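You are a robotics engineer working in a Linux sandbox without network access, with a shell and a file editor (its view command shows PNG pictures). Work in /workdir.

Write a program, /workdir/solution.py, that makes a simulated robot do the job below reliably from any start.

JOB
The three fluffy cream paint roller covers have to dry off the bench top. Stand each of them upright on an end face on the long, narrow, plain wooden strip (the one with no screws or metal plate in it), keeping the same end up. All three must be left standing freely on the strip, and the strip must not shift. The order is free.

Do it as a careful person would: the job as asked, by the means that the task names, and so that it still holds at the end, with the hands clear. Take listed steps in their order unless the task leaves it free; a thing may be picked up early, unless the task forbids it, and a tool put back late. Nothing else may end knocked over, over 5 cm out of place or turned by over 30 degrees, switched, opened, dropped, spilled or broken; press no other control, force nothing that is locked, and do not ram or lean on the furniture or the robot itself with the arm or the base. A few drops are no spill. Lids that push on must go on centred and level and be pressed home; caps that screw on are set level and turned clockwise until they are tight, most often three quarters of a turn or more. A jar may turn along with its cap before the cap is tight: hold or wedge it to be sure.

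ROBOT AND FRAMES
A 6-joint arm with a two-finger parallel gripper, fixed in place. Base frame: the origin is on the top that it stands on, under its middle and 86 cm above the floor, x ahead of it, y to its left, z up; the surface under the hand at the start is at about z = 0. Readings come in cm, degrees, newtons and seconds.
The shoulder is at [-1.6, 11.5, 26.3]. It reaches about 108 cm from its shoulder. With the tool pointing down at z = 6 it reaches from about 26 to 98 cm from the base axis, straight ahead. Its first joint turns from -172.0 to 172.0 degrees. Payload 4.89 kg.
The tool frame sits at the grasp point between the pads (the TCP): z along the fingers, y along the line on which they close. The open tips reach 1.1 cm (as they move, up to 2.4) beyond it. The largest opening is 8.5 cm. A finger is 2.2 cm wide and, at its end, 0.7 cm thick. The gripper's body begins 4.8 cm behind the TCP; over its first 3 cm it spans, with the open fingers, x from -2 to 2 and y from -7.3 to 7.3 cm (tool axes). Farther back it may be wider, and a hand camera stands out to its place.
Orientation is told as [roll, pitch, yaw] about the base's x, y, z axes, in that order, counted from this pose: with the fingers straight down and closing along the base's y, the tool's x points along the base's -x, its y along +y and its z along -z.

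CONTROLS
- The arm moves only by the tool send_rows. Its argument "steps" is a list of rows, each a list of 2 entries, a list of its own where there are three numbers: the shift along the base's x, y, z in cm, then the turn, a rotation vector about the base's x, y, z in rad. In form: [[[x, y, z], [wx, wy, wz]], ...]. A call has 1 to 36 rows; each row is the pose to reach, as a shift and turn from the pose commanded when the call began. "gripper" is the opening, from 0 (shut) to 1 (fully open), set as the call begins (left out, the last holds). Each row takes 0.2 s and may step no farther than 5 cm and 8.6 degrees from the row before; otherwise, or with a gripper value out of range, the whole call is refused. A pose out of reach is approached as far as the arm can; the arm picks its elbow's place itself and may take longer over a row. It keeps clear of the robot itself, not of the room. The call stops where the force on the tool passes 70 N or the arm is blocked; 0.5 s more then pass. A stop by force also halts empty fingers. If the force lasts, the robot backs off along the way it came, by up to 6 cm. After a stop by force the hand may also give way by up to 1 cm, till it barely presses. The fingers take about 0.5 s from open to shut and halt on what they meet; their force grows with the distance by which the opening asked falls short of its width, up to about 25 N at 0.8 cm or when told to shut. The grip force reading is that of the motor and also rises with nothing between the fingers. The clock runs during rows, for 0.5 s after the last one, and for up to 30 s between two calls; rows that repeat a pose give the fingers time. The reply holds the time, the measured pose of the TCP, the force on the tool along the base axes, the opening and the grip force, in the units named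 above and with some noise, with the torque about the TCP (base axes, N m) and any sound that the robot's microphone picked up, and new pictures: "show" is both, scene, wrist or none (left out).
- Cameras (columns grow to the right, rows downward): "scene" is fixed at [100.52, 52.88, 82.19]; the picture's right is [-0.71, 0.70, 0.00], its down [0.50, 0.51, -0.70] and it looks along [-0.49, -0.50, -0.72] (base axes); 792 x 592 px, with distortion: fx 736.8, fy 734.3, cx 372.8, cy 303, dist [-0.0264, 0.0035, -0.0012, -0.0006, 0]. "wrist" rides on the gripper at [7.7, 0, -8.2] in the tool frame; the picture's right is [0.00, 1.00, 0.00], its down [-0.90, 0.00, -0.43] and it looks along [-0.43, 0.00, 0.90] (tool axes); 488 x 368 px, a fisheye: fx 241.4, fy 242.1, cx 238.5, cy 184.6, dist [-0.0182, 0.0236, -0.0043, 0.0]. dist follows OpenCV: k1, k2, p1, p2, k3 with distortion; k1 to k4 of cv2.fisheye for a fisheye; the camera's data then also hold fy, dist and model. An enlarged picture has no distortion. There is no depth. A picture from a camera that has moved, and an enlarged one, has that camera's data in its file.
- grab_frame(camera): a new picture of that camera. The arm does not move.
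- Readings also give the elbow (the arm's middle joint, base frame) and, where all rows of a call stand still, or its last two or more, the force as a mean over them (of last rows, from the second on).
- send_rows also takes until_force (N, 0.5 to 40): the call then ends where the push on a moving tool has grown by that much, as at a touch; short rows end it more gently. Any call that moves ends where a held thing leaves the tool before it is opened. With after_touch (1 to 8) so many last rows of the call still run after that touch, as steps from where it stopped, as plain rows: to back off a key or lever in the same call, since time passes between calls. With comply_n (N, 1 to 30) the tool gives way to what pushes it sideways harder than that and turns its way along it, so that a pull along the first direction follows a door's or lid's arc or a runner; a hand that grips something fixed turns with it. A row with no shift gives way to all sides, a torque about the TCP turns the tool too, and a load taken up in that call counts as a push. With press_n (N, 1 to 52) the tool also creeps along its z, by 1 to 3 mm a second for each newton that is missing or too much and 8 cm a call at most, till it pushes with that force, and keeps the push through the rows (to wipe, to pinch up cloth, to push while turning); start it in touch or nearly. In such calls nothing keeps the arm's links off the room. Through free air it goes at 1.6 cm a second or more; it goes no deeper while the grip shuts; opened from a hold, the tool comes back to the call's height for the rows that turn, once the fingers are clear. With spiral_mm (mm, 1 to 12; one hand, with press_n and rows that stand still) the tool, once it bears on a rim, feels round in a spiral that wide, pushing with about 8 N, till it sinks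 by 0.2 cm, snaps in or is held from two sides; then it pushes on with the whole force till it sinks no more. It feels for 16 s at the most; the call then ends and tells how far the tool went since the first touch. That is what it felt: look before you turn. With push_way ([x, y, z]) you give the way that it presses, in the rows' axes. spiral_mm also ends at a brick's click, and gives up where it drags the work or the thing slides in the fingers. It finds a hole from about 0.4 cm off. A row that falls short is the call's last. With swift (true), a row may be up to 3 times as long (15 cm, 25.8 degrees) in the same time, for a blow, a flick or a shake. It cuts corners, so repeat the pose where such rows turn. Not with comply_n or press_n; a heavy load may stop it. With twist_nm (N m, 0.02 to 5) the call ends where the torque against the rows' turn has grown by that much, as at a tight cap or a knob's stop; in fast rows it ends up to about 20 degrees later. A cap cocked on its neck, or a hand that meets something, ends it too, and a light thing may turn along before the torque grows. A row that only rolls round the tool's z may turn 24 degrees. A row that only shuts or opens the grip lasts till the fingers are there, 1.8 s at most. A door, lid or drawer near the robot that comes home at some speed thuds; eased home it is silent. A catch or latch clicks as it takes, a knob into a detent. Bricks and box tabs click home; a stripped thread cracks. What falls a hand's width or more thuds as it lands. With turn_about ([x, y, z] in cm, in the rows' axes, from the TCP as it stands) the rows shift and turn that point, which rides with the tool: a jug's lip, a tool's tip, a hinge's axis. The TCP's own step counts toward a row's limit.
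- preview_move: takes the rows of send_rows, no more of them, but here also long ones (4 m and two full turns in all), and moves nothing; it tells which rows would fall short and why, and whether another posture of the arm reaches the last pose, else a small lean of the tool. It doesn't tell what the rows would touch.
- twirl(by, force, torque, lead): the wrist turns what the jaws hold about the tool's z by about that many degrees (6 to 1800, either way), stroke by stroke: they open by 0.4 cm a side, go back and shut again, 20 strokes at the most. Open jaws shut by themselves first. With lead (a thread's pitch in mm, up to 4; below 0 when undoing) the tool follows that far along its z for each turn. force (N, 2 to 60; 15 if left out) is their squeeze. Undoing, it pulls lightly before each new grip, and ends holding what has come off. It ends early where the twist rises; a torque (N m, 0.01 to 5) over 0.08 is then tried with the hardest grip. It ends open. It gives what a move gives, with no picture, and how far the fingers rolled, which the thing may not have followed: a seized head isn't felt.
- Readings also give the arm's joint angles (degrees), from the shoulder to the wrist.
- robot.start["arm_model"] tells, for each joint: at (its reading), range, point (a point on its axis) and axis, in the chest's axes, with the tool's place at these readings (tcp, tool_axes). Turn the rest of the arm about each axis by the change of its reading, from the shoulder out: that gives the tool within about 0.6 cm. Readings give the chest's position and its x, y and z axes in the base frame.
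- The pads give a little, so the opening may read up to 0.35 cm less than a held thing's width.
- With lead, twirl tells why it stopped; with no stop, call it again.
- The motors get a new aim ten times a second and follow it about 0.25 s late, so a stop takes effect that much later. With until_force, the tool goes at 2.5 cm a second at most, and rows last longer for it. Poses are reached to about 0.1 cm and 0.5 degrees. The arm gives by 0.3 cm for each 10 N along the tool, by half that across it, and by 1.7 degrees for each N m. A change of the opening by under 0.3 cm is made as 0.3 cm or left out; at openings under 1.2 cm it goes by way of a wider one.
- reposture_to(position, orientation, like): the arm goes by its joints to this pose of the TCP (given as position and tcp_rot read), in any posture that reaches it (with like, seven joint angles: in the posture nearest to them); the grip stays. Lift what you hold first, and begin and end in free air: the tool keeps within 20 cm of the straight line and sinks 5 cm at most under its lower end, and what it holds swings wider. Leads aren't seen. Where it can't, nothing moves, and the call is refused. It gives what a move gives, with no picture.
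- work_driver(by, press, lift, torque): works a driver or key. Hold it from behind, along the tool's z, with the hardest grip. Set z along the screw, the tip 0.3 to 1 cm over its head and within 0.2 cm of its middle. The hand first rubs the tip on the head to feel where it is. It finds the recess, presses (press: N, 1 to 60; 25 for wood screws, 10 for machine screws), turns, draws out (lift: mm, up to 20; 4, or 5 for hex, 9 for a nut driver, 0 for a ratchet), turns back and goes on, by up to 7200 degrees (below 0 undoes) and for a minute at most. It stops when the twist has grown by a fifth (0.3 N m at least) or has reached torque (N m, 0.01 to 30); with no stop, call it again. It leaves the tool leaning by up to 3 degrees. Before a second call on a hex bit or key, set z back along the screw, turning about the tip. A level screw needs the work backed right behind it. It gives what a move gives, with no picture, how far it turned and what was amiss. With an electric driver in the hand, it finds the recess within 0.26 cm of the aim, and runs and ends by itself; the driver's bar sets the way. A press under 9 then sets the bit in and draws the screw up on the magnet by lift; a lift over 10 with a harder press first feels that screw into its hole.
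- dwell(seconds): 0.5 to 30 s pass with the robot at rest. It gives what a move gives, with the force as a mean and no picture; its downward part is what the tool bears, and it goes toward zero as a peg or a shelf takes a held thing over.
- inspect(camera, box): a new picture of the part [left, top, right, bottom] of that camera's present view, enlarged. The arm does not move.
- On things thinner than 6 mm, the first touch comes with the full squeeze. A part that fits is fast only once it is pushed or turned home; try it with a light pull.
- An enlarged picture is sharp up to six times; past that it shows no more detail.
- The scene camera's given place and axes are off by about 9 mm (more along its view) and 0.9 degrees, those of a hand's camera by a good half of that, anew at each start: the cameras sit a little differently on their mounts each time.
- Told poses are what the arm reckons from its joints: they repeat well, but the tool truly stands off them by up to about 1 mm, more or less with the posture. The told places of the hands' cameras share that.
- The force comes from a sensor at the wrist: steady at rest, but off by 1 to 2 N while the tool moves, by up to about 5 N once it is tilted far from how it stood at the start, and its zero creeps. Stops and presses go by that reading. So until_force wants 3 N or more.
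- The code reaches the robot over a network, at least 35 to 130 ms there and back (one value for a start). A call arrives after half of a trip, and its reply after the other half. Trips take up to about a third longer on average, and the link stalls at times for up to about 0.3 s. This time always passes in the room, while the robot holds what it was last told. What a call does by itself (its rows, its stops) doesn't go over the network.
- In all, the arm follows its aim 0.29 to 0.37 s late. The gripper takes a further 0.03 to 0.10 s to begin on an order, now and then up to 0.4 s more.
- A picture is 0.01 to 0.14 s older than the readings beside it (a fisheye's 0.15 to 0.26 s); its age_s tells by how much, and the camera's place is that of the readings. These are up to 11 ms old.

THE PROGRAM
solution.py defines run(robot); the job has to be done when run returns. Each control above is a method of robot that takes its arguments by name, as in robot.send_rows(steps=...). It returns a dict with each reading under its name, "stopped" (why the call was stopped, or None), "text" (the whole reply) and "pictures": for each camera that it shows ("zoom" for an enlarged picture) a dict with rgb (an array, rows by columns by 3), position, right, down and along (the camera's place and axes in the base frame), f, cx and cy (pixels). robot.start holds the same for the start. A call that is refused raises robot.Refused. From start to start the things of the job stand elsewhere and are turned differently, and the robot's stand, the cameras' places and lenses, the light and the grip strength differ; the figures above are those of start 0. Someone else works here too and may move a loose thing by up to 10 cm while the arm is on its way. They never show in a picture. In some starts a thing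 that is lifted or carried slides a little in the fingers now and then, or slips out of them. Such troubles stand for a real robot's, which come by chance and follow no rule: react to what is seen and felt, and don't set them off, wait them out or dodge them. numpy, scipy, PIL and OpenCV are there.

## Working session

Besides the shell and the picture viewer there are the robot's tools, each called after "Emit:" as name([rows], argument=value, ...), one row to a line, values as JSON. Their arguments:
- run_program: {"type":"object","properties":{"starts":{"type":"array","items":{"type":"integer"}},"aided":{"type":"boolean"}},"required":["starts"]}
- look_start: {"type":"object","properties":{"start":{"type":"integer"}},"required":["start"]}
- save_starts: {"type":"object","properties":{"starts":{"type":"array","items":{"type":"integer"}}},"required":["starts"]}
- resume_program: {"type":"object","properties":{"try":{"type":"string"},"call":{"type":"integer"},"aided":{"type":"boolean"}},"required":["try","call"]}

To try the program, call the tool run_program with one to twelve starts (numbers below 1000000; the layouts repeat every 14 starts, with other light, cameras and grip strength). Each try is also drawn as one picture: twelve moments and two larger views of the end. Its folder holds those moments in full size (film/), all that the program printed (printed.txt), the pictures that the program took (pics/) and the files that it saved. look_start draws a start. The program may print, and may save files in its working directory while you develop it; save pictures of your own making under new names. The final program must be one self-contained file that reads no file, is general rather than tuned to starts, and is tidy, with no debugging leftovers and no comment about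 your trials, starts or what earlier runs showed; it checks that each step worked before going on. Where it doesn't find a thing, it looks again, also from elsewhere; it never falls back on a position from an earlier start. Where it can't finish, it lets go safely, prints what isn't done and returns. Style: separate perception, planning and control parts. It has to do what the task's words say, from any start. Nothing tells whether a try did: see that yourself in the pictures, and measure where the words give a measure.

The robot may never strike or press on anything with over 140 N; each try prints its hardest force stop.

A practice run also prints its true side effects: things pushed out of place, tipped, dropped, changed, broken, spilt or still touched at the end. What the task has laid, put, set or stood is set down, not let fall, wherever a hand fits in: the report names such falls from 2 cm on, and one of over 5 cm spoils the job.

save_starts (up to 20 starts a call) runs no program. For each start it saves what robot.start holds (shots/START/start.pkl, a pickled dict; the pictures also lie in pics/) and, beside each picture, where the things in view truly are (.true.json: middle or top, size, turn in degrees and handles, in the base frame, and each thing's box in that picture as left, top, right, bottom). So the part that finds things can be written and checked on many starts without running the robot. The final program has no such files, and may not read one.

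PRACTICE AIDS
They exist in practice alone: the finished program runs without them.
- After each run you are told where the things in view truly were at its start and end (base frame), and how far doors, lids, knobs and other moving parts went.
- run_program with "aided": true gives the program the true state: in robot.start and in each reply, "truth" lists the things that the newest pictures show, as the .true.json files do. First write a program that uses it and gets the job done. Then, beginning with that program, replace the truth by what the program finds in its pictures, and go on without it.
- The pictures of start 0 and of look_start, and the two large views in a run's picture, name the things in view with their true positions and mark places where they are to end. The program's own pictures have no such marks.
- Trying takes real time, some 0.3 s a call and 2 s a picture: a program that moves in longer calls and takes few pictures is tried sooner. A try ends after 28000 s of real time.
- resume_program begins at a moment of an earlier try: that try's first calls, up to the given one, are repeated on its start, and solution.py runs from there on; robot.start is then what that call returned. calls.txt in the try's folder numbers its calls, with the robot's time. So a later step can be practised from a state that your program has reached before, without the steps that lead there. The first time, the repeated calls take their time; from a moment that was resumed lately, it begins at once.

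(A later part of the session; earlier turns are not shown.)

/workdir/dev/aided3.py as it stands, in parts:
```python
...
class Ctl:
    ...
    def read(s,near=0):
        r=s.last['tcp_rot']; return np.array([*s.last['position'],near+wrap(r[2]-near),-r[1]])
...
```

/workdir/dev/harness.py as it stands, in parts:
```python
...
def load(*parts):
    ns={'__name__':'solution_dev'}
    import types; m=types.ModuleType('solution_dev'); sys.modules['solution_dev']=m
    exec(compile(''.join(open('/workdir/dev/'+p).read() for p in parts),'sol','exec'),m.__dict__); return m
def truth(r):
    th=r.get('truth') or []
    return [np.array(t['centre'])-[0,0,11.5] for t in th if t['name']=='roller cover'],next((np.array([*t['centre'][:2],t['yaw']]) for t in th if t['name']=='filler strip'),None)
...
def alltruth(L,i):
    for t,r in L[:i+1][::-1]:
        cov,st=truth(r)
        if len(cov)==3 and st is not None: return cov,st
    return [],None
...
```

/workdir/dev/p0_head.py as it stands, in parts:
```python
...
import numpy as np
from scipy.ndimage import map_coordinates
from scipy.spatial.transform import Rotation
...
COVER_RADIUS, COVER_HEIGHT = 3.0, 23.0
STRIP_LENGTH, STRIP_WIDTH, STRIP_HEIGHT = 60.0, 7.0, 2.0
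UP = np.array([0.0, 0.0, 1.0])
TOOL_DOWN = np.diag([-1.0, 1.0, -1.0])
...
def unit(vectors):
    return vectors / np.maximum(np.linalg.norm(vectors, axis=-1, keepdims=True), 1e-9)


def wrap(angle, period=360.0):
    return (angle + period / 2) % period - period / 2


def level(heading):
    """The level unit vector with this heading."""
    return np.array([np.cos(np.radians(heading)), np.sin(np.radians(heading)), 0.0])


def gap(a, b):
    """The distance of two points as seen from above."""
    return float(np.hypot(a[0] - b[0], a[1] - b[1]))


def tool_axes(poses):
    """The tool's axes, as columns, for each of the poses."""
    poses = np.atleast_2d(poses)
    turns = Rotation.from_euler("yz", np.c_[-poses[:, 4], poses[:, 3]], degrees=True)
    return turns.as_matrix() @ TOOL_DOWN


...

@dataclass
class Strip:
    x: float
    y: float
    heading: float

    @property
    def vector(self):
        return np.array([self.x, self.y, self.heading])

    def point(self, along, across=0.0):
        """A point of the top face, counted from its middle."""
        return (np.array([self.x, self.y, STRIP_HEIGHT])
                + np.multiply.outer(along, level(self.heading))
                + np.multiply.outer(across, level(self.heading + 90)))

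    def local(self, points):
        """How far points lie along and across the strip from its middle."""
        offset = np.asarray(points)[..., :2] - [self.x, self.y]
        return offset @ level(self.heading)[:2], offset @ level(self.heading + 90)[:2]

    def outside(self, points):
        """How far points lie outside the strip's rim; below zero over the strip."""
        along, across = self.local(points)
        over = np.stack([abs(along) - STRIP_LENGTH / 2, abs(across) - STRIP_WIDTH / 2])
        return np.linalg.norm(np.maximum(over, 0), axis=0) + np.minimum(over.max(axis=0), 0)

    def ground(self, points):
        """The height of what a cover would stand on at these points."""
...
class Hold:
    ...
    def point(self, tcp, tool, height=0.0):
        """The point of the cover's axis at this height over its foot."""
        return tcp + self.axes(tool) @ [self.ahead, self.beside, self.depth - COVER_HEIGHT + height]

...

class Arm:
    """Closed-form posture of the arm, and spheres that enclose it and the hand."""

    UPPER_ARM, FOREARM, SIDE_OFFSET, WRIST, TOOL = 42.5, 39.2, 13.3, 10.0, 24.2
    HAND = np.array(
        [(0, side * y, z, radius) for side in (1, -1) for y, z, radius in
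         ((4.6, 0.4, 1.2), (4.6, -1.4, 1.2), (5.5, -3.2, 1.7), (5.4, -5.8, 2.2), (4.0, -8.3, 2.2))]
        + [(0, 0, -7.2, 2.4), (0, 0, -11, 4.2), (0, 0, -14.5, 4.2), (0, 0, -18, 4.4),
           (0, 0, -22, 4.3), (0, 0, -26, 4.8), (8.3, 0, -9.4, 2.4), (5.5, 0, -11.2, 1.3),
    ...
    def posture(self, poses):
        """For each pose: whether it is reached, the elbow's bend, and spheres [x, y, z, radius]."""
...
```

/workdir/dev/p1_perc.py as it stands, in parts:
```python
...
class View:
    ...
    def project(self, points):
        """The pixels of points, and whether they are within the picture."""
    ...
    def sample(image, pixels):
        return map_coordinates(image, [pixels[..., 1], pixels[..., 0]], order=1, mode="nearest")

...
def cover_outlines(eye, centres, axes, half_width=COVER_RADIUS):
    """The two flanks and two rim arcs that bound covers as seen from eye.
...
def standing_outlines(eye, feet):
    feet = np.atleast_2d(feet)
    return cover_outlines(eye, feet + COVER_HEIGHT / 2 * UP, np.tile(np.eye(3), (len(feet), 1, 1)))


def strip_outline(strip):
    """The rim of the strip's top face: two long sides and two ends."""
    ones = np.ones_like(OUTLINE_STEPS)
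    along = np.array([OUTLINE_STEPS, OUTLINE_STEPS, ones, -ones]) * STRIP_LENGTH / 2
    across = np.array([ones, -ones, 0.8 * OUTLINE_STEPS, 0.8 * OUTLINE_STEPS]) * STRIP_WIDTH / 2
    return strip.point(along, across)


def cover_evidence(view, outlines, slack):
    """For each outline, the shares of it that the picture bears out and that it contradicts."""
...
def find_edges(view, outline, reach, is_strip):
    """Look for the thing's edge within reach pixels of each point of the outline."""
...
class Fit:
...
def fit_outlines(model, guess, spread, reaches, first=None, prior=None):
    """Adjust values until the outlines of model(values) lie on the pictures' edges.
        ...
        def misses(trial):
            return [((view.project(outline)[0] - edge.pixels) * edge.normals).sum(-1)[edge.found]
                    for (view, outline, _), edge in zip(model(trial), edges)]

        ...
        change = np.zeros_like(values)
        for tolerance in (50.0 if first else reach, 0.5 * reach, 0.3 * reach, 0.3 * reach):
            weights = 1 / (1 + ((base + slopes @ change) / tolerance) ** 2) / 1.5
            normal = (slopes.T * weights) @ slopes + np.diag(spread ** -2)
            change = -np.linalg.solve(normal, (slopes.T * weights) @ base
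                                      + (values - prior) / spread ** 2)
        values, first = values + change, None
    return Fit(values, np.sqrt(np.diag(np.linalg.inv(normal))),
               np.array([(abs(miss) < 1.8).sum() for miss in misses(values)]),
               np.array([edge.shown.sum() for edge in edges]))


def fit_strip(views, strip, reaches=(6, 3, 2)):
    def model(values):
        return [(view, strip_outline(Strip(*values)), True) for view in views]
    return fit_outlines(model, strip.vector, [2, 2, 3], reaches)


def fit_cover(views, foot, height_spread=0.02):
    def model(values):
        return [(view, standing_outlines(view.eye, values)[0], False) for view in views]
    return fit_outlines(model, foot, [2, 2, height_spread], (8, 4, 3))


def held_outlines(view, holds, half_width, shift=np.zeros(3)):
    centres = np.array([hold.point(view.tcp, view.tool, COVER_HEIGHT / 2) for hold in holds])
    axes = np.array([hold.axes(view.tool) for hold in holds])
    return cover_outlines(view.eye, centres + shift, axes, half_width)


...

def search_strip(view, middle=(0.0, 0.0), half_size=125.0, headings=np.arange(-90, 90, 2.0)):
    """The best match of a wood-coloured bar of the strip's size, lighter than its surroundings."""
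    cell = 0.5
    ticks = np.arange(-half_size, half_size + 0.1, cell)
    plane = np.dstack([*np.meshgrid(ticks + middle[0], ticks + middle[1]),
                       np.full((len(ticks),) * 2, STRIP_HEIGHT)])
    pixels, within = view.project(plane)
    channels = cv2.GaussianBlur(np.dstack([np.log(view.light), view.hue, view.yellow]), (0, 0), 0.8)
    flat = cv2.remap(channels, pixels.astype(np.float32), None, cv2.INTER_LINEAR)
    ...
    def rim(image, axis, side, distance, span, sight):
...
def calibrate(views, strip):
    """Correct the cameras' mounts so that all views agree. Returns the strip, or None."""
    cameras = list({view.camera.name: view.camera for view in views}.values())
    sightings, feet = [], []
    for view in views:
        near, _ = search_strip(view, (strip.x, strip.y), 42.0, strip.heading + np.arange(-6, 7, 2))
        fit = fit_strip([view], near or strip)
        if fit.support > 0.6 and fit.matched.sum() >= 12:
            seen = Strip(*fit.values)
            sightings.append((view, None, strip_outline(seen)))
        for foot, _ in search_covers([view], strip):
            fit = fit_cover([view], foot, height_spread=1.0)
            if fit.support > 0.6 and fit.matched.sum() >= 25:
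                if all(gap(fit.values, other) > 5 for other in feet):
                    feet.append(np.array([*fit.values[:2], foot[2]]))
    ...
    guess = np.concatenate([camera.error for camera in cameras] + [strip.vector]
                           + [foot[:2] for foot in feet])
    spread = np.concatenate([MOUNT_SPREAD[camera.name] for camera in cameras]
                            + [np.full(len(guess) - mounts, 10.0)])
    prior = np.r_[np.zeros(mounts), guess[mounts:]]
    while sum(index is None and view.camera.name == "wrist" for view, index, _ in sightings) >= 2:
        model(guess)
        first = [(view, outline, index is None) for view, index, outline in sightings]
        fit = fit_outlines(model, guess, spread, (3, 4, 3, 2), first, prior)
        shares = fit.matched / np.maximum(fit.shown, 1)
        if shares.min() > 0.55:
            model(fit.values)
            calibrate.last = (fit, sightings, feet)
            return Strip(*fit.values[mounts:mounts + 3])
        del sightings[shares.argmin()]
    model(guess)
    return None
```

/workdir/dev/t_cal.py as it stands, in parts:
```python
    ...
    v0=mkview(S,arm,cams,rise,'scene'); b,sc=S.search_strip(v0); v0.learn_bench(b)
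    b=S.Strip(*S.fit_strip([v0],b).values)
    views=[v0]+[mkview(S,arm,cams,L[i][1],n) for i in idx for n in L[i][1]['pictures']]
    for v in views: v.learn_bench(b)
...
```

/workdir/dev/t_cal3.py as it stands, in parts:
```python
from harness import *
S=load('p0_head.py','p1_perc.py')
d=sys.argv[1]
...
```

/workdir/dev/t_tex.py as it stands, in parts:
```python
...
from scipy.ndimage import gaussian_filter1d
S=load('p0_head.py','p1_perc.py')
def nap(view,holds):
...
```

```bash
cd /workdir/dev; python - <<'EOF'
s=open('p1_perc.py').read()
s=s.replace("np.array([(abs(miss) < 1.8).sum() for miss in misses(values)])","np.array([(abs(miss) < 0.7 * reach).sum() for miss in misses(values)])")
s=s.replace("def fit_strip(views, strip, reaches=(6, 3, 2)):","def fit_strip(views, strip, reaches=(6, 4, 3)):")
s=s.replace("fit = fit_strip([view], near or strip)","fit = fit_strip([view], near or strip, (8, 6, 6))")
s=s.replace("fit_outlines(model, guess, spread, (3, 4, 3, 2), first, prior)","fit_outlines(model, guess, spread, (5, 4, 3, 2.5), first, prior)")
open('p1_perc.py','w').write(s)
s=open('t_cal.py').read()
s=s.replace("    b=S.Strip(*S.fit_strip([v0],b).values)\n","")
open('t_cal.py','w').write(s)
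EOF
python t_cal.py | cut -c1-150; python t_tex.py ../runs/004_start{20,3,4,5,7,9} ../runs/006*
```

```text
004_start1 strip al -0.04 ac -0.08 h -0.19 18 3 ['0.15(3.56 0.93)', '0.27(2.93 0.80)', '0.65(2.75 0.87)'] 3.9s 0.5s [-0.78 -0.23 -1.5   0.11 -0.56  0.
004_start10 strip al 0.08 ac 0.14 h 0.05 19 3 ['0.26(3.73 0.97)', '0.08(3.61 0.89)', '0.12(2.25 0.82)'] 3.7s 0.6s [ 0.06 -1.11 -1.01  0.67  0.04 -0.46
004_start11 strip al -0.06 ac -0.12 h 0.04 16 3 ['0.58(3.13 0.90)', '0.41(2.14 0.95)', '0.29(1.77 0.79)'] 3.6s 0.7s [-0.35 -2.1  -2.83  0.07 -0.09 -0.
004_start12 strip al 0.06 ac 0.02 h 0.54 17 3 ['0.32(3.36 0.93)', '0.24(2.46 0.84)', '0.39(2.09 0.92)'] 3.8s 0.7s [-0.03 -0.31 -0.46  0.25  0.06 -0.32
004_start13 strip al 0.22 ac -0.04 h 0.07 17 3 ['0.11(4.05 0.96)', '0.10(3.71 0.95)', '0.30(1.99 0.89)'] 3.8s 0.7s [ 0.74 -1.01 -1.16 -0.27  1.01 -0.7
004_start2 strip al 0.01 ac -0.13 h 0.03 15 3 ['0.43(2.52 0.79)', '0.26(2.15 0.75)', '0.31(1.54 0.73)'] 4.2s 0.6s [-0.28 -0.64  1.59  0.46  1.34  0.31
004_start20 strip al 0.01 ac -0.01 h -0.24 19 3 ['0.65(3.56 0.99)', '0.06(3.13 0.84)', '0.40(2.11 0.87)'] 3.8s 0.6s [-0.26 -1.05 -2.43 -0.12 -0.52  0.
004_start3 strip al 0.05 ac -0.03 h 0.12 11 3 ['0.33(2.81 0.98)', '0.18(0.85 0.72)', '0.09(0.75 0.69)'] 3.8s 0.6s [-0.62 -0.88 -0.02  0.5   0.11  1.09
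004_start4 strip al -0.01 ac -0.04 h 0.21 16 3 ['0.19(2.11 0.83)', '0.05(1.99 0.74)', '0.09(1.94 0.71)'] 3.7s 0.6s [-0.12  0.04 -0.89  0.91  0.45 -1.0
004_start5 strip al -0.12 ac -0.06 h 0.33 18 3 ['0.55(4.01 0.95)', '0.90(3.38 0.97)', '0.18(1.43 0.75)'] 4.8s 0.8s [-0.77  0.1   0.5   0.22  0.39  0.1
004_start7 strip al 0.34 ac 0.04 h 0.11 19 3 ['0.22(3.70 0.89)', '0.23(3.58 0.84)', '0.58(2.07 0.85)'] 3.9s 0.8s [ 0.18 -1.19 -0.22  0.55  0.44  0.41]
004_start9 strip al -0.03 ac 0.11 h -0.26 17 3 ['0.27(3.51 0.91)', '0.10(2.71 0.84)', '0.21(1.98 0.90)'] 4.4s 0.7s [-0.1  -0.36  0.17  0.57  0.21  0.3
006_start1 strip al -0.04 ac -0.08 h -0.19 18 3 ['0.15(3.56 0.93)', '0.27(2.93 0.80)', '0.65(2.75 0.87)'] 3.9s 0.6s [-0.78 -0.23 -1.5   0.11 -0.56  0.
006_start12 strip al 0.06 ac 0.02 h 0.52 17 3 ['0.32(3.35 0.93)', '0.24(2.43 0.85)', '0.40(2.09 0.93)'] 4.0s 0.8s [-0.01 -0.25 -0.5   0.22  0.07 -0.32
006_start14 strip al -0.02 ac 0.12 h 0.06 18 3 ['0.06(3.09 0.84)', '0.60(2.96 0.92)', '0.26(2.55 0.83)'] 4.8s 0.7s [ 0.01 -0.79 -1.55 -0.24 -0.34 -0.3
006_start15 strip al -0.08 ac 0.06 h -0.84 17 3 ['0.15(2.52 0.82)', '0.70(2.30 0.78)', '0.16(2.06 0.70)'] 4.0s 0.6s [ 0.29 -0.09 -0.62 -0.34  0.13 -0.
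006_start16 strip al 0.01 ac -0.07 h -0.04 15 4 ['0.49(2.68 0.82)', '0.11(2.57 0.78)', '0.34(1.80 0.71)'] 4.1s 0.7s [ 0.17 -0.94 -3.17  0.04  0.24  0.
006_start17 strip al -0.18 ac -0.00 h 0.19 17 3 ['0.44(2.89 0.91)', '0.08(2.12 0.82)', '0.09(1.77 0.74)'] 3.7s 0.6s [-0.17 -0.66 -1.05  0.37  0.26  1.
006_start18 strip al 0.10 ac -0.16 h -0.31 17 3 ['0.14(2.79 0.83)', '0.28(2.54 0.89)', '0.45(2.48 0.80)'] 3.7s 0.7s [ 0.74  0.25 -0.93 -0.14  0.31 -0.
006_start5 strip al -0.11 ac -0.04 h 0.27 18 3 ['0.53(3.98 0.96)', '0.84(3.37 0.96)', '0.18(1.53 0.77)'] 3.7s 0.8s [-0.82  0.13  0.48  0.2   0.36  0.1
004_start20 9 lean 25 op 4.2 best 0.91 slide 0.00 pivot 0 second 0.37 true slide 0.02 0 sd 0.0125 0.21s
004_start20 17 lean -0 op 4.1 best 0.90 slide 0.00 pivot 0 second 0.48 true slide 0.02 1 sd 0.0092 0.20s
004_start20 25 lean -0 op 4.2 best 0.84 slide 0.00 pivot 0 second 0.37 true slide 0.01 1 sd 0.0094 0.20s
004_start3 9 lean 25 op 4.2 best 0.89 slide 0.00 pivot 0 second 0.37 true slide -0.01 1 sd 0.0128 0.24s
004_start3 17 lean -0 op 4.1 best 0.86 slide 0.00 pivot 0 second 0.36 true slide 0.05 0 sd 0.0092 0.18s
004_start3 25 lean -0 op 4.1 best 0.84 slide 0.00 pivot 0 second 0.32 true slide 0.02 1 sd 0.0094 0.18s
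004_start4 9 lean -0 op 4.2 best 0.67 slide 0.15 pivot 0 second 0.34 true slide nan None sd 0.0099 0.20s
004_start4 17 lean 0 op 4.2 best 0.88 slide 0.00 pivot 0 second 0.39 true slide 0.01 0 sd 0.0095 0.20s
004_start4 25 lean -0 op 4.2 best 0.85 slide 0.00 pivot 0 second 0.36 true slide -0.01 0 sd 0.0114 0.21s
004_start5 9 lean 35 op 4.0 best 0.82 slide 0.00 pivot 0 second 0.48 true slide 0.06 1 sd 0.0136 0.19s
004_start5 17 lean 15 op 4.2 best 0.80 slide 0.00 pivot 0 second 0.38 true slide -0.02 0 sd 0.0111 0.17s
004_start5 25 lean -0 op 4.1 best 0.79 slide -0.15 pivot -1 second 0.39 true slide nan None sd 0.0141 0.19s
004_start5 34 lean -0 op 4.1 best 0.77 slide 0.00 pivot 0 second 0.31 true slide nan None sd 0.0107 0.19s
004_start7 9 lean 40 op 4.3 best 0.94 slide 0.00 pivot 0 second 0.43 true slide nan None sd 0.0153 0.18s
004_start7 17 lean -0 op 4.3 best 0.86 slide -0.15 pivot 0 second 0.37 true slide 0.08 0 sd 0.0109 0.18s
004_start7 25 lean 0 op 4.3 best 0.86 slide -0.15 pivot 0 second 0.43 true slide -0.01 1 sd 0.0104 0.18s
004_start9 9 lean 45 op 4.2 best 0.84 slide 0.00 pivot 0 second 0.44 true slide 0.08 1 sd 0.0149 0.19s
004_start9 17 lean 0 op 4.2 best 0.90 slide -0.15 pivot 0 second 0.43 true slide -0.05 0 sd 0.0096 0.19s
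004_start9 25 lean 0 op 4.2 best 0.83 slide -0.15 pivot 0 second 0.44 true slide nan None sd 0.0111 0.19s
006_start1 10 lean 15 op 2.8 best 0.86 slide 0.00 pivot 0 second 0.45 true slide nan 1 sd 0.0122 0.19s
006_start1 19 lean -0 op 2.8 best 0.83 slide 0.00 pivot 0 second 0.34 true slide -0.06 0 sd 0.0096 0.19s
006_start1 28 lean -0 op 2.8 best 0.81 slide 0.00 pivot 0 second 0.35 true slide 0.08 0 sd 0.0099 0.19s
006_start12 10 lean 45 op 2.7 best 0.84 slide 0.00 pivot 0 second 0.48 true slide -0.02 1 sd 0.0148 0.19s
006_start12 19 lean -0 op 2.8 best 0.69 slide 0.00 pivot 0 second 0.45 true slide 0.08 0 sd 0.0089 0.18s
006_start12 28 lean 0 op 2.8 best 0.60 slide 0.60 pivot 0 second 0.29 true slide nan None sd 0.0108 0.18s
006_start14 10 lean 0 op 2.9 best 0.86 slide 0.00 pivot 0 second 0.44 true slide nan None sd 0.0102 0.19s
006_start14 19 lean 0 op 2.9 best 0.51 slide 0.30 pivot 0 second 0.44 true slide 0.19 12 sd 0.0124 0.19s
006_start15 10 lean 15 op 2.8 best 0.87 slide 0.00 pivot 0 second 0.36 true slide nan 1 sd 0.0122 0.19s
006_start15 19 lean -0 op 2.8 best 0.79 slide 0.00 pivot 0 second 0.34 true slide -0.02 0 sd 0.0103 0.19s
006_start15 28 lean -0 op 2.8 best 0.86 slide 0.00 pivot 0 second 0.33 true slide 0.03 0 sd 0.0108 0.19s
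006_start16 10 lean 0 op 3.0 best 0.88 slide 0.00 pivot 0 second 0.47 true slide nan None sd 0.0100 0.18s
006_start16 19 lean 0 op 3.0 best 0.86 slide 0.00 pivot 0 second 0.35 true slide nan None sd 0.0111 0.18s
006_start16 28 lean 0 op 3.0 best 0.82 slide 0.15 pivot 0 second 0.29 true slide 0.09 0 sd 0.0105 0.18s
006_start17 10 lean 25 op 2.8 best 0.28 slide 0.60 pivot 2 second 0.26 true slide 2.57 30 sd 0.0132 0.19s
006_start17 19 lean -0 op 2.8 best 0.76 slide 0.00 pivot 0 second 0.34 true slide 0.02 0 sd 0.0093 0.19s
006_start17 29 lean -0 op 2.8 best 0.75 slide 0.00 pivot 0 second 0.31 true slide 0.00 1 sd 0.0097 0.19s
006_start18 10 lean 0 op 2.8 best 0.78 slide 0.00 pivot 0 second 0.42 true slide nan None sd 0.0110 0.18s
006_start18 19 lean 0 op 2.8 best 0.80 slide 0.15 pivot 0 second 0.38 true slide -0.02 1 sd 0.0104 0.16s
006_start18 28 lean 0 op 2.8 best 0.83 slide 0.00 pivot 0 second 0.35 true slide -0.01 0 sd 0.0124 0.16s
006_start5 10 lean 35 op 2.7 best 0.65 slide 0.00 pivot 0 second 0.46 true slide 0.06 1 sd 0.0135 0.18s
006_start5 19 lean 15 op 2.7 best 0.79 slide 0.00 pivot 0 second 0.33 true slide 0.03 1 sd 0.0117 0.19s
006_start5 28 lean 0 op 2.8 best 0.86 slide 0.00 pivot 0 second 0.38 true slide nan None sd 0.0115 0.20s
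```

```bash
cd /workdir/dev; df -h /workdir | tail -1; python - <<'EOF'
s=open('p1_perc.py').read()
a=s.index('def held_outlines('); b=s.index('def search_strip(')
s=s[:a]+s[b:]
s=s.replace("            calibrate.last = (fit, sightings, feet)\n","")
s+='''

def track_cover(views, foot):
    """Where the cover that stood at foot is now, or None if it is no longer near there."""
    x, y = np.meshgrid(*[np.arange(-2.4, 2.5, 0.4)] * 2)
    feet = foot + np.c_[x.ravel(), y.ravel(), np.zeros(x.size)]
    agree, contradict = np.stack([cover_evidence(view, standing_outlines(view.eye, feet), 0.5)
                                  for view in views], axis=1)
    scores = (agree - contradict).sum(axis=0)
    best = scores.argmax()
    if scores[best] < -0.15:
        return None
    close = [view for view, share in zip(views, agree[:, best])
             if view.camera.name == "wrist" and gap(view.eye, foot) < 25 and share > 0.35]
    fit = fit_cover(close or views, feet[best])
    if fit.support > 0.5 and fit.matched.sum() >= 25 and (close or gap(fit.values, foot) > 1.2):
        return np.array([*fit.values[:2], foot[2]])
    return foot


def strip_stays(views, strip):
    """Whether each side and end of the strip that the views show is still in its place."""
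    edges = [find_edges(view, strip_outline(strip), 5, True) for view in views]
    found = sum(edge.found.sum(axis=1) for edge in edges)
    shown = sum(edge.shown.sum(axis=1) for edge in edges)
    return not np.any((shown >= 12) & (found < 0.2 * shown))


class HoldWatch:
    """Follows a gripped cover by the mottling of its nap and by its outline."""

    SLIDES = np.arange(-0.45, 4.6, 0.15)
    PIVOTS = np.r_[-24:-6:2, -6:7, 8:25:2]

    def __init__(self, wrist, hold):
        self.holds = [Hold(hold.depth - slide, hold.ahead, hold.slant + pivot)
                      for slide in self.SLIDES for pivot in self.PIVOTS]
        self.nap = self.mottling(wrist, *self.locate(wrist, [hold]))[0]

    @staticmethod
    def locate(view, holds):
        axes = Hold.axes(view.tool, [hold.slant for hold in holds])
        tops = view.tcp + np.einsum("nij,nj->ni", axes, [[h.ahead, 0, h.depth] for h in holds])
        return tops, axes

    @staticmethod
    def mottling(wrist, tops, axes):
        """The pattern on the upper part of the side that faces the hand's camera."""
        below, round_ = np.meshgrid(np.arange(0.3, 9, 0.12), np.radians(np.linspace(-45, 45, 9)))
        surface = np.dstack([-COVER_RADIUS * np.cos(round_), wrist.opening / 2 * np.sin(round_),
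                             -below])
        pixels, _ = wrist.project(tops[:, None, None] + np.einsum("nij,pkj->npki", axes, surface))
        light = wrist.sample(np.log(cv2.GaussianBlur(wrist.light, (0, 0), 1.0)), pixels)
        fine, coarse = (gaussian_filter1d(light, size, mode="nearest") for size in (1, 4))
        return unit(np.clip(fine - coarse, -0.02, 0.02).reshape(len(tops), -1))

    def look(self, wrist, scene):
        """The hold that suits the views best, and how well."""
        tops, axes = self.locate(wrist, self.holds)
        centres = tops - COVER_HEIGHT / 2 * axes[:, :, 2]
        scores = self.mottling(wrist, tops, axes) @ self.nap
        for view, slack in ((wrist, 0.2), (scene, 0.6)):
            outlines = cover_outlines(view.eye, centres, axes, wrist.opening / 2)
            agree, contradict = cover_evidence(view, outlines, slack)
            scores += 0.5 * (agree - contradict)
        return self.holds[scores.argmax()], float(scores.max())
'''
open('p1_perc.py','w').write(s)
s=open('p0_head.py').read()
s=s.replace("from scipy.ndimage import map_coordinates","from scipy.ndimage import gaussian_filter1d, map_coordinates")
a=s.index('@dataclass\nclass Hold'); b=s.index('class Arm:')
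s=s[:a]+'''@dataclass
class Hold:
    """How a cover sits in the fingers.

    Its top face is depth above the TCP, its axis lies ahead of the TCP by so much, and it hangs
    upright when the tool leans by slant.
    """
    depth: float
    ahead: float
    slant: float

    @staticmethod
    def axes(tool, slants):
        """A held cover's axes, as columns, for each of the slants."""
        pivots = Rotation.from_rotvec(np.outer(slants, [0, 1, 0]), degrees=True)
        return tool @ TOOL_DOWN @ pivots.as_matrix()

    def foot(self, pose):
        axes = self.axes(tool_axes(pose)[0], [self.slant])[0]
        return pose[:3] + axes @ [self.ahead, 0, self.depth - COVER_HEIGHT]

    def pose(self, foot, heading):
        """The tool's pose at which the cover hangs upright with its foot there."""
        tcp = foot + (COVER_HEIGHT - self.depth) * UP - self.ahead * level(heading)
        return np.array([*tcp, heading, self.slant])


'''+s[b:]
open('p0_head.py','w').write(s)
EOF
cat > p2_plan.py <<'EOF'


# ------------------------------------------------------------------------------------ planning

GRIP_DEPTH = 3.7
PALM_ROOM = 4.4
HOVER_HEIGHT, TRAVEL_HEIGHT, LOOKOUT_HEIGHT = 30.0, 33.0, 40.0
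CARRY_HEIGHT = STRIP_HEIGHT + 1.2
CARRY_STEP, RIM_STEP = 3.0, 1.2
SPACING = 12.0
SLOTS = np.arange(-24.0, 24.1, 2.0)
LEAST_MARGIN, AMPLE_MARGIN = 1.2, 4.0
CAMERA_OFFSET = 7.7


@dataclass
class Transfer:
    """One cover's way: its foot, the grasp, its place on the strip and the tool's heading there."""
    foot: np.ndarray
    grasp: np.ndarray
    place: np.ndarray
    heading: float


def at_height(pose, height):
    return np.array([pose[0], pose[1], height, pose[3], pose[4]])


def drawn_back(pose, height):
    """The pose drawn back along the fingers until the TCP is at this height."""
    fingers = tool_axes(pose)[0, :, 2]
    return pose + [*fingers * (height - pose[2]) / fingers[2], 0, 0]


def grasp_hold(lean):
    """The deepest hold that keeps the cover's rim off the palm."""
    sine, cosine = np.sin(np.radians(lean)), np.cos(np.radians(lean))
    return Hold(min(GRIP_DEPTH, (PALM_ROOM - COVER_RADIUS * sine) / cosine), 0.0, lean)


def well_placed(foot, strip):
    along, across = strip.local(foot)
    return foot[2] > 1 and abs(across) < 0.8 and abs(along) < STRIP_LENGTH / 2 - COVER_RADIUS


def carry_step(foot, place, strip):
    """The share of the way to place for the next step, shortest where the foot crosses the rim."""
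    distance = gap(foot, place)
    shares = np.linspace(1, 0.1, 19) * min(1.0, CARRY_STEP / max(distance, 1e-6))
    now = strip.outside(foot)
    if now < 1.0:
        return shares[0]
    after = strip.outside(foot + np.outer(shares, place - foot))
    return shares[np.argmax(after >= min(now - RIM_STEP, COVER_RADIUS + 0.3))]


def resting_place(foot, strip):
    """The nearest place where a held cover can stand firmly, on the strip or clear of it."""
    along, across = strip.local(foot)
    if strip.outside(foot) < 1.0 and foot[2] > STRIP_HEIGHT - 0.6:
        limit = STRIP_LENGTH / 2 - COVER_RADIUS - 1
        return strip.point(np.clip(along, -limit, limit))
    x, y = np.meshgrid(*[np.arange(-9.0, 9.1, 0.5)] * 2)
    places = np.c_[x.ravel() + foot[0], y.ravel() + foot[1], np.zeros(x.size)]
    places = places[strip.outside(places) > COVER_RADIUS + 1]
    return places[np.hypot(*(places - foot)[:, :2].T).argmin()]


class Planner:
    """Chooses poses and ways that the arm reaches without coming near a standing cover."""

    def __init__(self, arm):
        self.arm = arm

    def margin(self, way, covers, carrying=False):
        """The least room between robot and covers along a way; below zero if it isn't reached."""
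        poses = [way[0][None]]
        for a, b in zip(way, way[1:]):
            count = int(max(np.linalg.norm((b - a)[:3]) / 1.5, abs(b - a)[3:].max() / 5))
            poses.append(np.linspace(a, b, count + 2)[1:])
        poses = np.vstack(poses)
        reached, _, spheres = self.arm.posture(poses)
        margin = AMPLE_MARGIN if reached.all() else -10.0
        for foot in covers:
            beside = np.hypot(spheres[..., 0] - foot[0], spheres[..., 1] - foot[1]) - COVER_RADIUS
            above = spheres[..., 2] - foot[2] - COVER_HEIGHT
            room = np.hypot(np.maximum(beside, 0), np.maximum(above, 0)) - spheres[..., 3]
            margin = min(margin, room.min())
            if carrying:
                margin = min(margin, np.hypot(*(poses[:, :2] - foot[:2]).T).min() - 2 * COVER_RADIUS)
        return margin

    def route(self, start, goal, covers):
        """The way with the most room from start to goal over the covers, or None."""
        ways = []
        for height in (TRAVEL_HEIGHT, LOOKOUT_HEIGHT, LOOKOUT_HEIGHT + 7):
            ends = [drawn_back(pose, max(pose[2], height)) for pose in (start, goal)]
            middle = (ends[0] + ends[1]) / 2
            middle[:2] = (self.arm.shoulder + 55 * level(self.arm.bearing(middle)))[:2]
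            ways += [[*ends, goal], [ends[0], middle, ends[1], goal]]
        margins = [self.margin(way[:-1], covers) - 0.1 * k for k, way in enumerate(ways)]
        return ways[int(np.argmax(margins))] if max(margins) > 0.5 else None

    def along_strip(self, strip, point):
        """The strip's heading that points away from the robot at this point."""
        bearing = self.arm.bearing(point)
        return bearing + wrap(strip.heading - bearing, 180)

    def lookout(self, point, heading, covers=()):
        """A pose with the hand's camera over the point, or as near to it as the arm gets."""
        outward = level(self.arm.bearing(point))
        for shift in sorted(range(-40, 41, 4), key=abs):
            tcp = np.asarray(point) + CAMERA_OFFSET * level(heading) + shift * outward
            pose = np.array([tcp[0], tcp[1], LOOKOUT_HEIGHT, heading, 0.0])
            if self.margin([pose], covers) > 2 and 30 < self.arm.posture(pose)[1][0] < 145:
                return pose
        return None

    def survey_poses(self, strip, covers):
        """Three differently turned looks at the strip, each from a place of its own."""
        heading = self.along_strip(strip, strip.vector)
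        poses = [self.lookout(strip.point(0) + along * level(heading), heading + turn, covers)
                 for turn, along in ((-90, 12), (0, -8), (90, -12))]
        return [pose for pose in poses if pose is not None]

    def search_poses(self, covers):
        """Looks from elsewhere, spread over the bench before the robot."""
        poses = [self.lookout(self.arm.shoulder + radius * level(bearing), bearing + turn, covers)
                 for radius, bearing, turn in ((50, 0, 0), (70, 0, 90), (70, -35, -90),
                                               (45, -60, 0), (70, 30, -90))]
        return [pose for pose in poses if pose is not None]

    def grasps(self, foot, others):
        """The ways to take a cover by its top, cheapest first, as (cost, pose)."""
        options = []
        for lean, turn in itertools.product((0, 15, 25, 35, 40, 45, 50, 55), range(-90, 91, 15)):
            cost = 0.15 * lean + 0.02 * abs(turn)
            if len(options) >= 3 and cost > options[2][0]:
                continue
            pose = grasp_hold(lean).pose(foot, self.arm.bearing(foot) + turn)
            way = [drawn_back(pose, TRAVEL_HEIGHT), pose, at_height(pose, pose[2] + CARRY_HEIGHT)]
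            margin = self.margin(way, others)
            if margin > LEAST_MARGIN:
                stretch = max(0.0, 30 - self.arm.posture(pose)[1][0])
                options.append((cost + 2 * (AMPLE_MARGIN - margin) + 0.3 * stretch, pose))
                options.sort(key=lambda option: option[0])
        return options[:3]

    @staticmethod
    def places(foot, waiting, placed, strip):
        """Free places on the strip, as (length of this and the later carries, place)."""
        slots = [point for point in strip.point(SLOTS)
                 if all(gap(point, other) > SPACING - 0.5 for other in placed)]
        lengths = np.array([[gap(start, point) for point in slots] for start in (foot, *waiting)])
        apart = np.array([[gap(a, b) > SPACING - 0.5 for a in slots] for b in slots])
        best = {}
        for choice in itertools.permutations(range(len(slots)), len(lengths)):
            if all(apart[a, b] for a, b in itertools.combinations(choice, 2)):
                total = sum(row[k] for row, k in zip(lengths, choice))
                best[choice[0]] = min(total, best.get(choice[0], np.inf))
        return [(total, slots[k]) for k, total in best.items()]

    def transfers(self, foot, waiting, placed, strip):
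        """The ways to bring one cover onto the strip, cheapest first."""
        others, options = [*waiting, *placed], []
        places = self.places(foot, waiting, placed, strip)
        for (cost, grasp), (length, place) in itertools.product(self.grasps(foot, others), places):
            hold = grasp_hold(grasp[4])
            for heading, extra in ((self.along_strip(strip, place), 0.0), (grasp[3], 1.0)):
                base = cost + extra + 0.15 * length
                if len(options) >= 6 and base > options[5][0]:
                    continue
                down = hold.pose(place, heading)
                height = COVER_HEIGHT + CARRY_HEIGHT - hold.depth
                carry = [at_height(grasp, height), at_height(down, height), down]
                margin = min(self.margin(carry, others, carrying=True),
                             self.margin([down, drawn_back(down, TRAVEL_HEIGHT)], others))
                if margin > LEAST_MARGIN:
                    options.append((base + 2 * (AMPLE_MARGIN - margin),
                                    Transfer(foot, grasp, place, heading)))
                    options.sort(key=lambda option: option[0])
        return [transfer for _, transfer in options[:6]]

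    def plan(self, waiting, placed, strip):
        """Transfers for as many of the waiting covers as can be had, the farthest first."""
        best = []
        for k in np.argsort([-gap(foot, self.arm.shoulder) for foot in waiting]):
            rest = waiting[:k] + waiting[k + 1:]
            for transfer in self.transfers(waiting[k], rest, placed, strip):
                plan = [transfer, *self.plan(rest, [*placed, transfer.place], strip)]
                if len(plan) == len(waiting):
                    return plan
                best = max(best, plan, key=len)
        return best
EOF
cat > t_plan.py <<'EOF'
from harness import *
import json
S=load('p0_head.py','p1_perc.py','p2_plan.py')
for s in range(14):
    r=pickle.load(open(f'../shots/{s}/start.pkl','rb')); f=f'../shots/{s}/pics/000_scene.true.json'
    if os.path.exists(f): r['truth']=json.load(open(f))['things']
    cov,st=truth(r)
    if st is None: 
        L=pickle.load(open('../runs/004_start20/log.pkl','rb')); cov,st=alltruth(L,4)
    P=S.Planner(S.Arm(r)); strip=S.Strip(*st); t=time.time(); pl=P.plan(cov,[],strip); t=time.time()-t
    print(s,len(cov),'%.1fs'%t,' | '.join('%s h%.0f l%.0f -> %.0f len %.0f h%.0f'%(x.foot[:2],x.grasp[3],x.grasp[4],strip.local(x.place)[0],S.gap(x.foot,x.place),x.heading) for x in pl))
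    print('     ',[p[[0,1,3]].round().tolist() for p in P.survey_poses(strip,cov)],len(P.search_poses(cov)))
EOF
python t_plan.py
```

```text
/dev/vda        252G  2.7G   79G   4% /
0 3 0.1s [90.8  4.2] h3 l0 -> -24 len 13 h0 | [69. -5.] h-5 l0 -> -12 len 13 h0 | [55.3 -7.6] h-9 l0 -> 0 len 16 h-0
      [[66.0, 0.0, -90.0], [54.0, 8.0, -0.0], [42.0, 16.0, 90.0]] 5
1 3 0.1s [99.9  3.9] h2 l15 -> -24 len 20 h-5 | [66.7 -6.4] h-6 l0 -> -12 len 10 h-5 | [44.1 -7.8] h-12 l0 -> 10 len 14 h-5
      [[67.0, -4.0, -95.0], [56.0, 5.0, -5.0], [45.0, 14.0, 85.0]] 5
2 3 0.3s [92.2 -8.2] h-35 l15 -> 24 len 21 h2 | [76.7 -7.3] h-6 l0 -> 12 len 18 h2 | [50.3 -6.9] h-9 l0 -> -8 len 16 h2
      [[70.0, 2.0, -88.0], [58.0, 9.0, 2.0], [46.0, 16.0, 92.0]] 5
3 3 0.2s [104.5  -8.4] h-5 l25 -> -24 len 15 h0 | [50.3  6.9] h9 l0 -> 12 len 17 h0 | [31.8  6.7] h15 l0 -> 24 len 19 h-0
      [[77.0, -18.0, -90.0], [65.0, -10.0, 0.0], [53.0, -2.0, 90.0]] 5
4 3 0.2s [76.5 -8.6] h-7 l0 -> 24 len 19 h-0 | [56.8 -2.1] h-2 l0 -> 4 len 12 h-0 | [37.  -8.8] h-16 l0 -> -16 len 19 h0
      [[64.0, 2.0, -90.0], [52.0, 10.0, 0.0], [40.0, 18.0, 90.0]] 5
5 3 0.3s [107.5  -0.9] h-1 l35 -> -24 len 23 h2 | [82.9  3.4] h-42 l0 -> -8 len 18 h2 | [39.1  3.8] h7 l0 -> 22 len 13 h2
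      [[73.0, -16.0, -88.0], [61.0, -9.0, 2.0], [49.0, -1.0, 92.0]] 5
6 3 0.1s [ 71.  -73.7] h-49 l25 -> -24 len 15 h-45 | [ 61.9 -51.8] h-43 l0 -> -12 len 17 h-45 | [ 41.1 -41.4] h-50 l0 -> 8 len 10 h-45
      [[43.0, -68.0, -135.0], [39.0, -53.0, -45.0], [37.0, -40.0, 45.0]] 5
7 3 0.3s [108.5  -5.8] h-3 l40 -> 24 len 27 h0 | [64.4 -4.6] h-35 l0 -> 6 len 11 h0 | [54.1 -4.6] h-5 l0 -> -6 len 11 h0
      [[72.0, -2.0, -90.0], [60.0, 6.0, -0.0], [48.0, 14.0, 90.0]] 5
8 3 0.4s [110.6  -8.1] h-4 l45 -> 24 len 30 h-0 | [69.8 -5.1] h-5 l0 -> 10 len 12 h0 | [53.4 -4. ] h-5 l0 -> -6 len 10 h0
      [[72.0, -1.0, -90.0], [60.0, 6.0, 0.0], [48.0, 14.0, 90.0]] 5
9 3 0.2s [110.1   0.3] h15 l45 -> -24 len 15 h-0 | [79.8  6.1] h5 l0 -> 0 len 19 h-0 | [37. 10.] h18 l0 -> 24 len 30 h-0
      [[80.0, -19.0, -90.0], [80.0, -13.0, -0.0], [68.0, -5.0, 90.0]] 5
10 3 0.2s [92.2 -3.6] h-2 l15 -> -24 len 14 h-0 | [52.1 -1.3] h-2 l0 -> 4 len 9 h0 | [37.   5.6] h10 l0 -> 20 len 16 h0
      [[68.0, -18.0, -90.0], [56.0, -10.0, -0.0], [44.0, -2.0, 90.0]] 5
11 3 0.3s [ 64.  -77.4] h-53 l25 -> 24 len 32 h-45 | [ 46.4 -51. ] h-52 l0 -> 12 len 18 h-45 | [ 18.7 -25.4] h-63 l0 -> -24 len 20 h-45
      [[52.0, -42.0, -135.0], [49.0, -28.0, -45.0], [46.0, -14.0, 45.0]] 5
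12 3 0.2s [110.4  -0.1] h15 l45 -> -24 len 18 h-1 | [84.7  5.9] h4 l0 -> -12 len 16 h-1 | [30.9 10.1] h22 l0 -> 24 len 26 h-1
      [[84.0, -18.0, -91.0], [72.0, -10.0, -1.0], [60.0, -2.0, 89.0]] 5
13 3 0.2s [80.2 -9.2] h-7 l0 -> 16 len 19 h0 | [60.  -5.6] h9 l0 -> 0 len 16 h-0 | [50.9 -1.2] h-2 l0 -> -14 len 11 h0
      [[76.0, 2.0, -90.0], [64.0, 10.0, -0.0], [52.0, 18.0, 90.0]] 5
```

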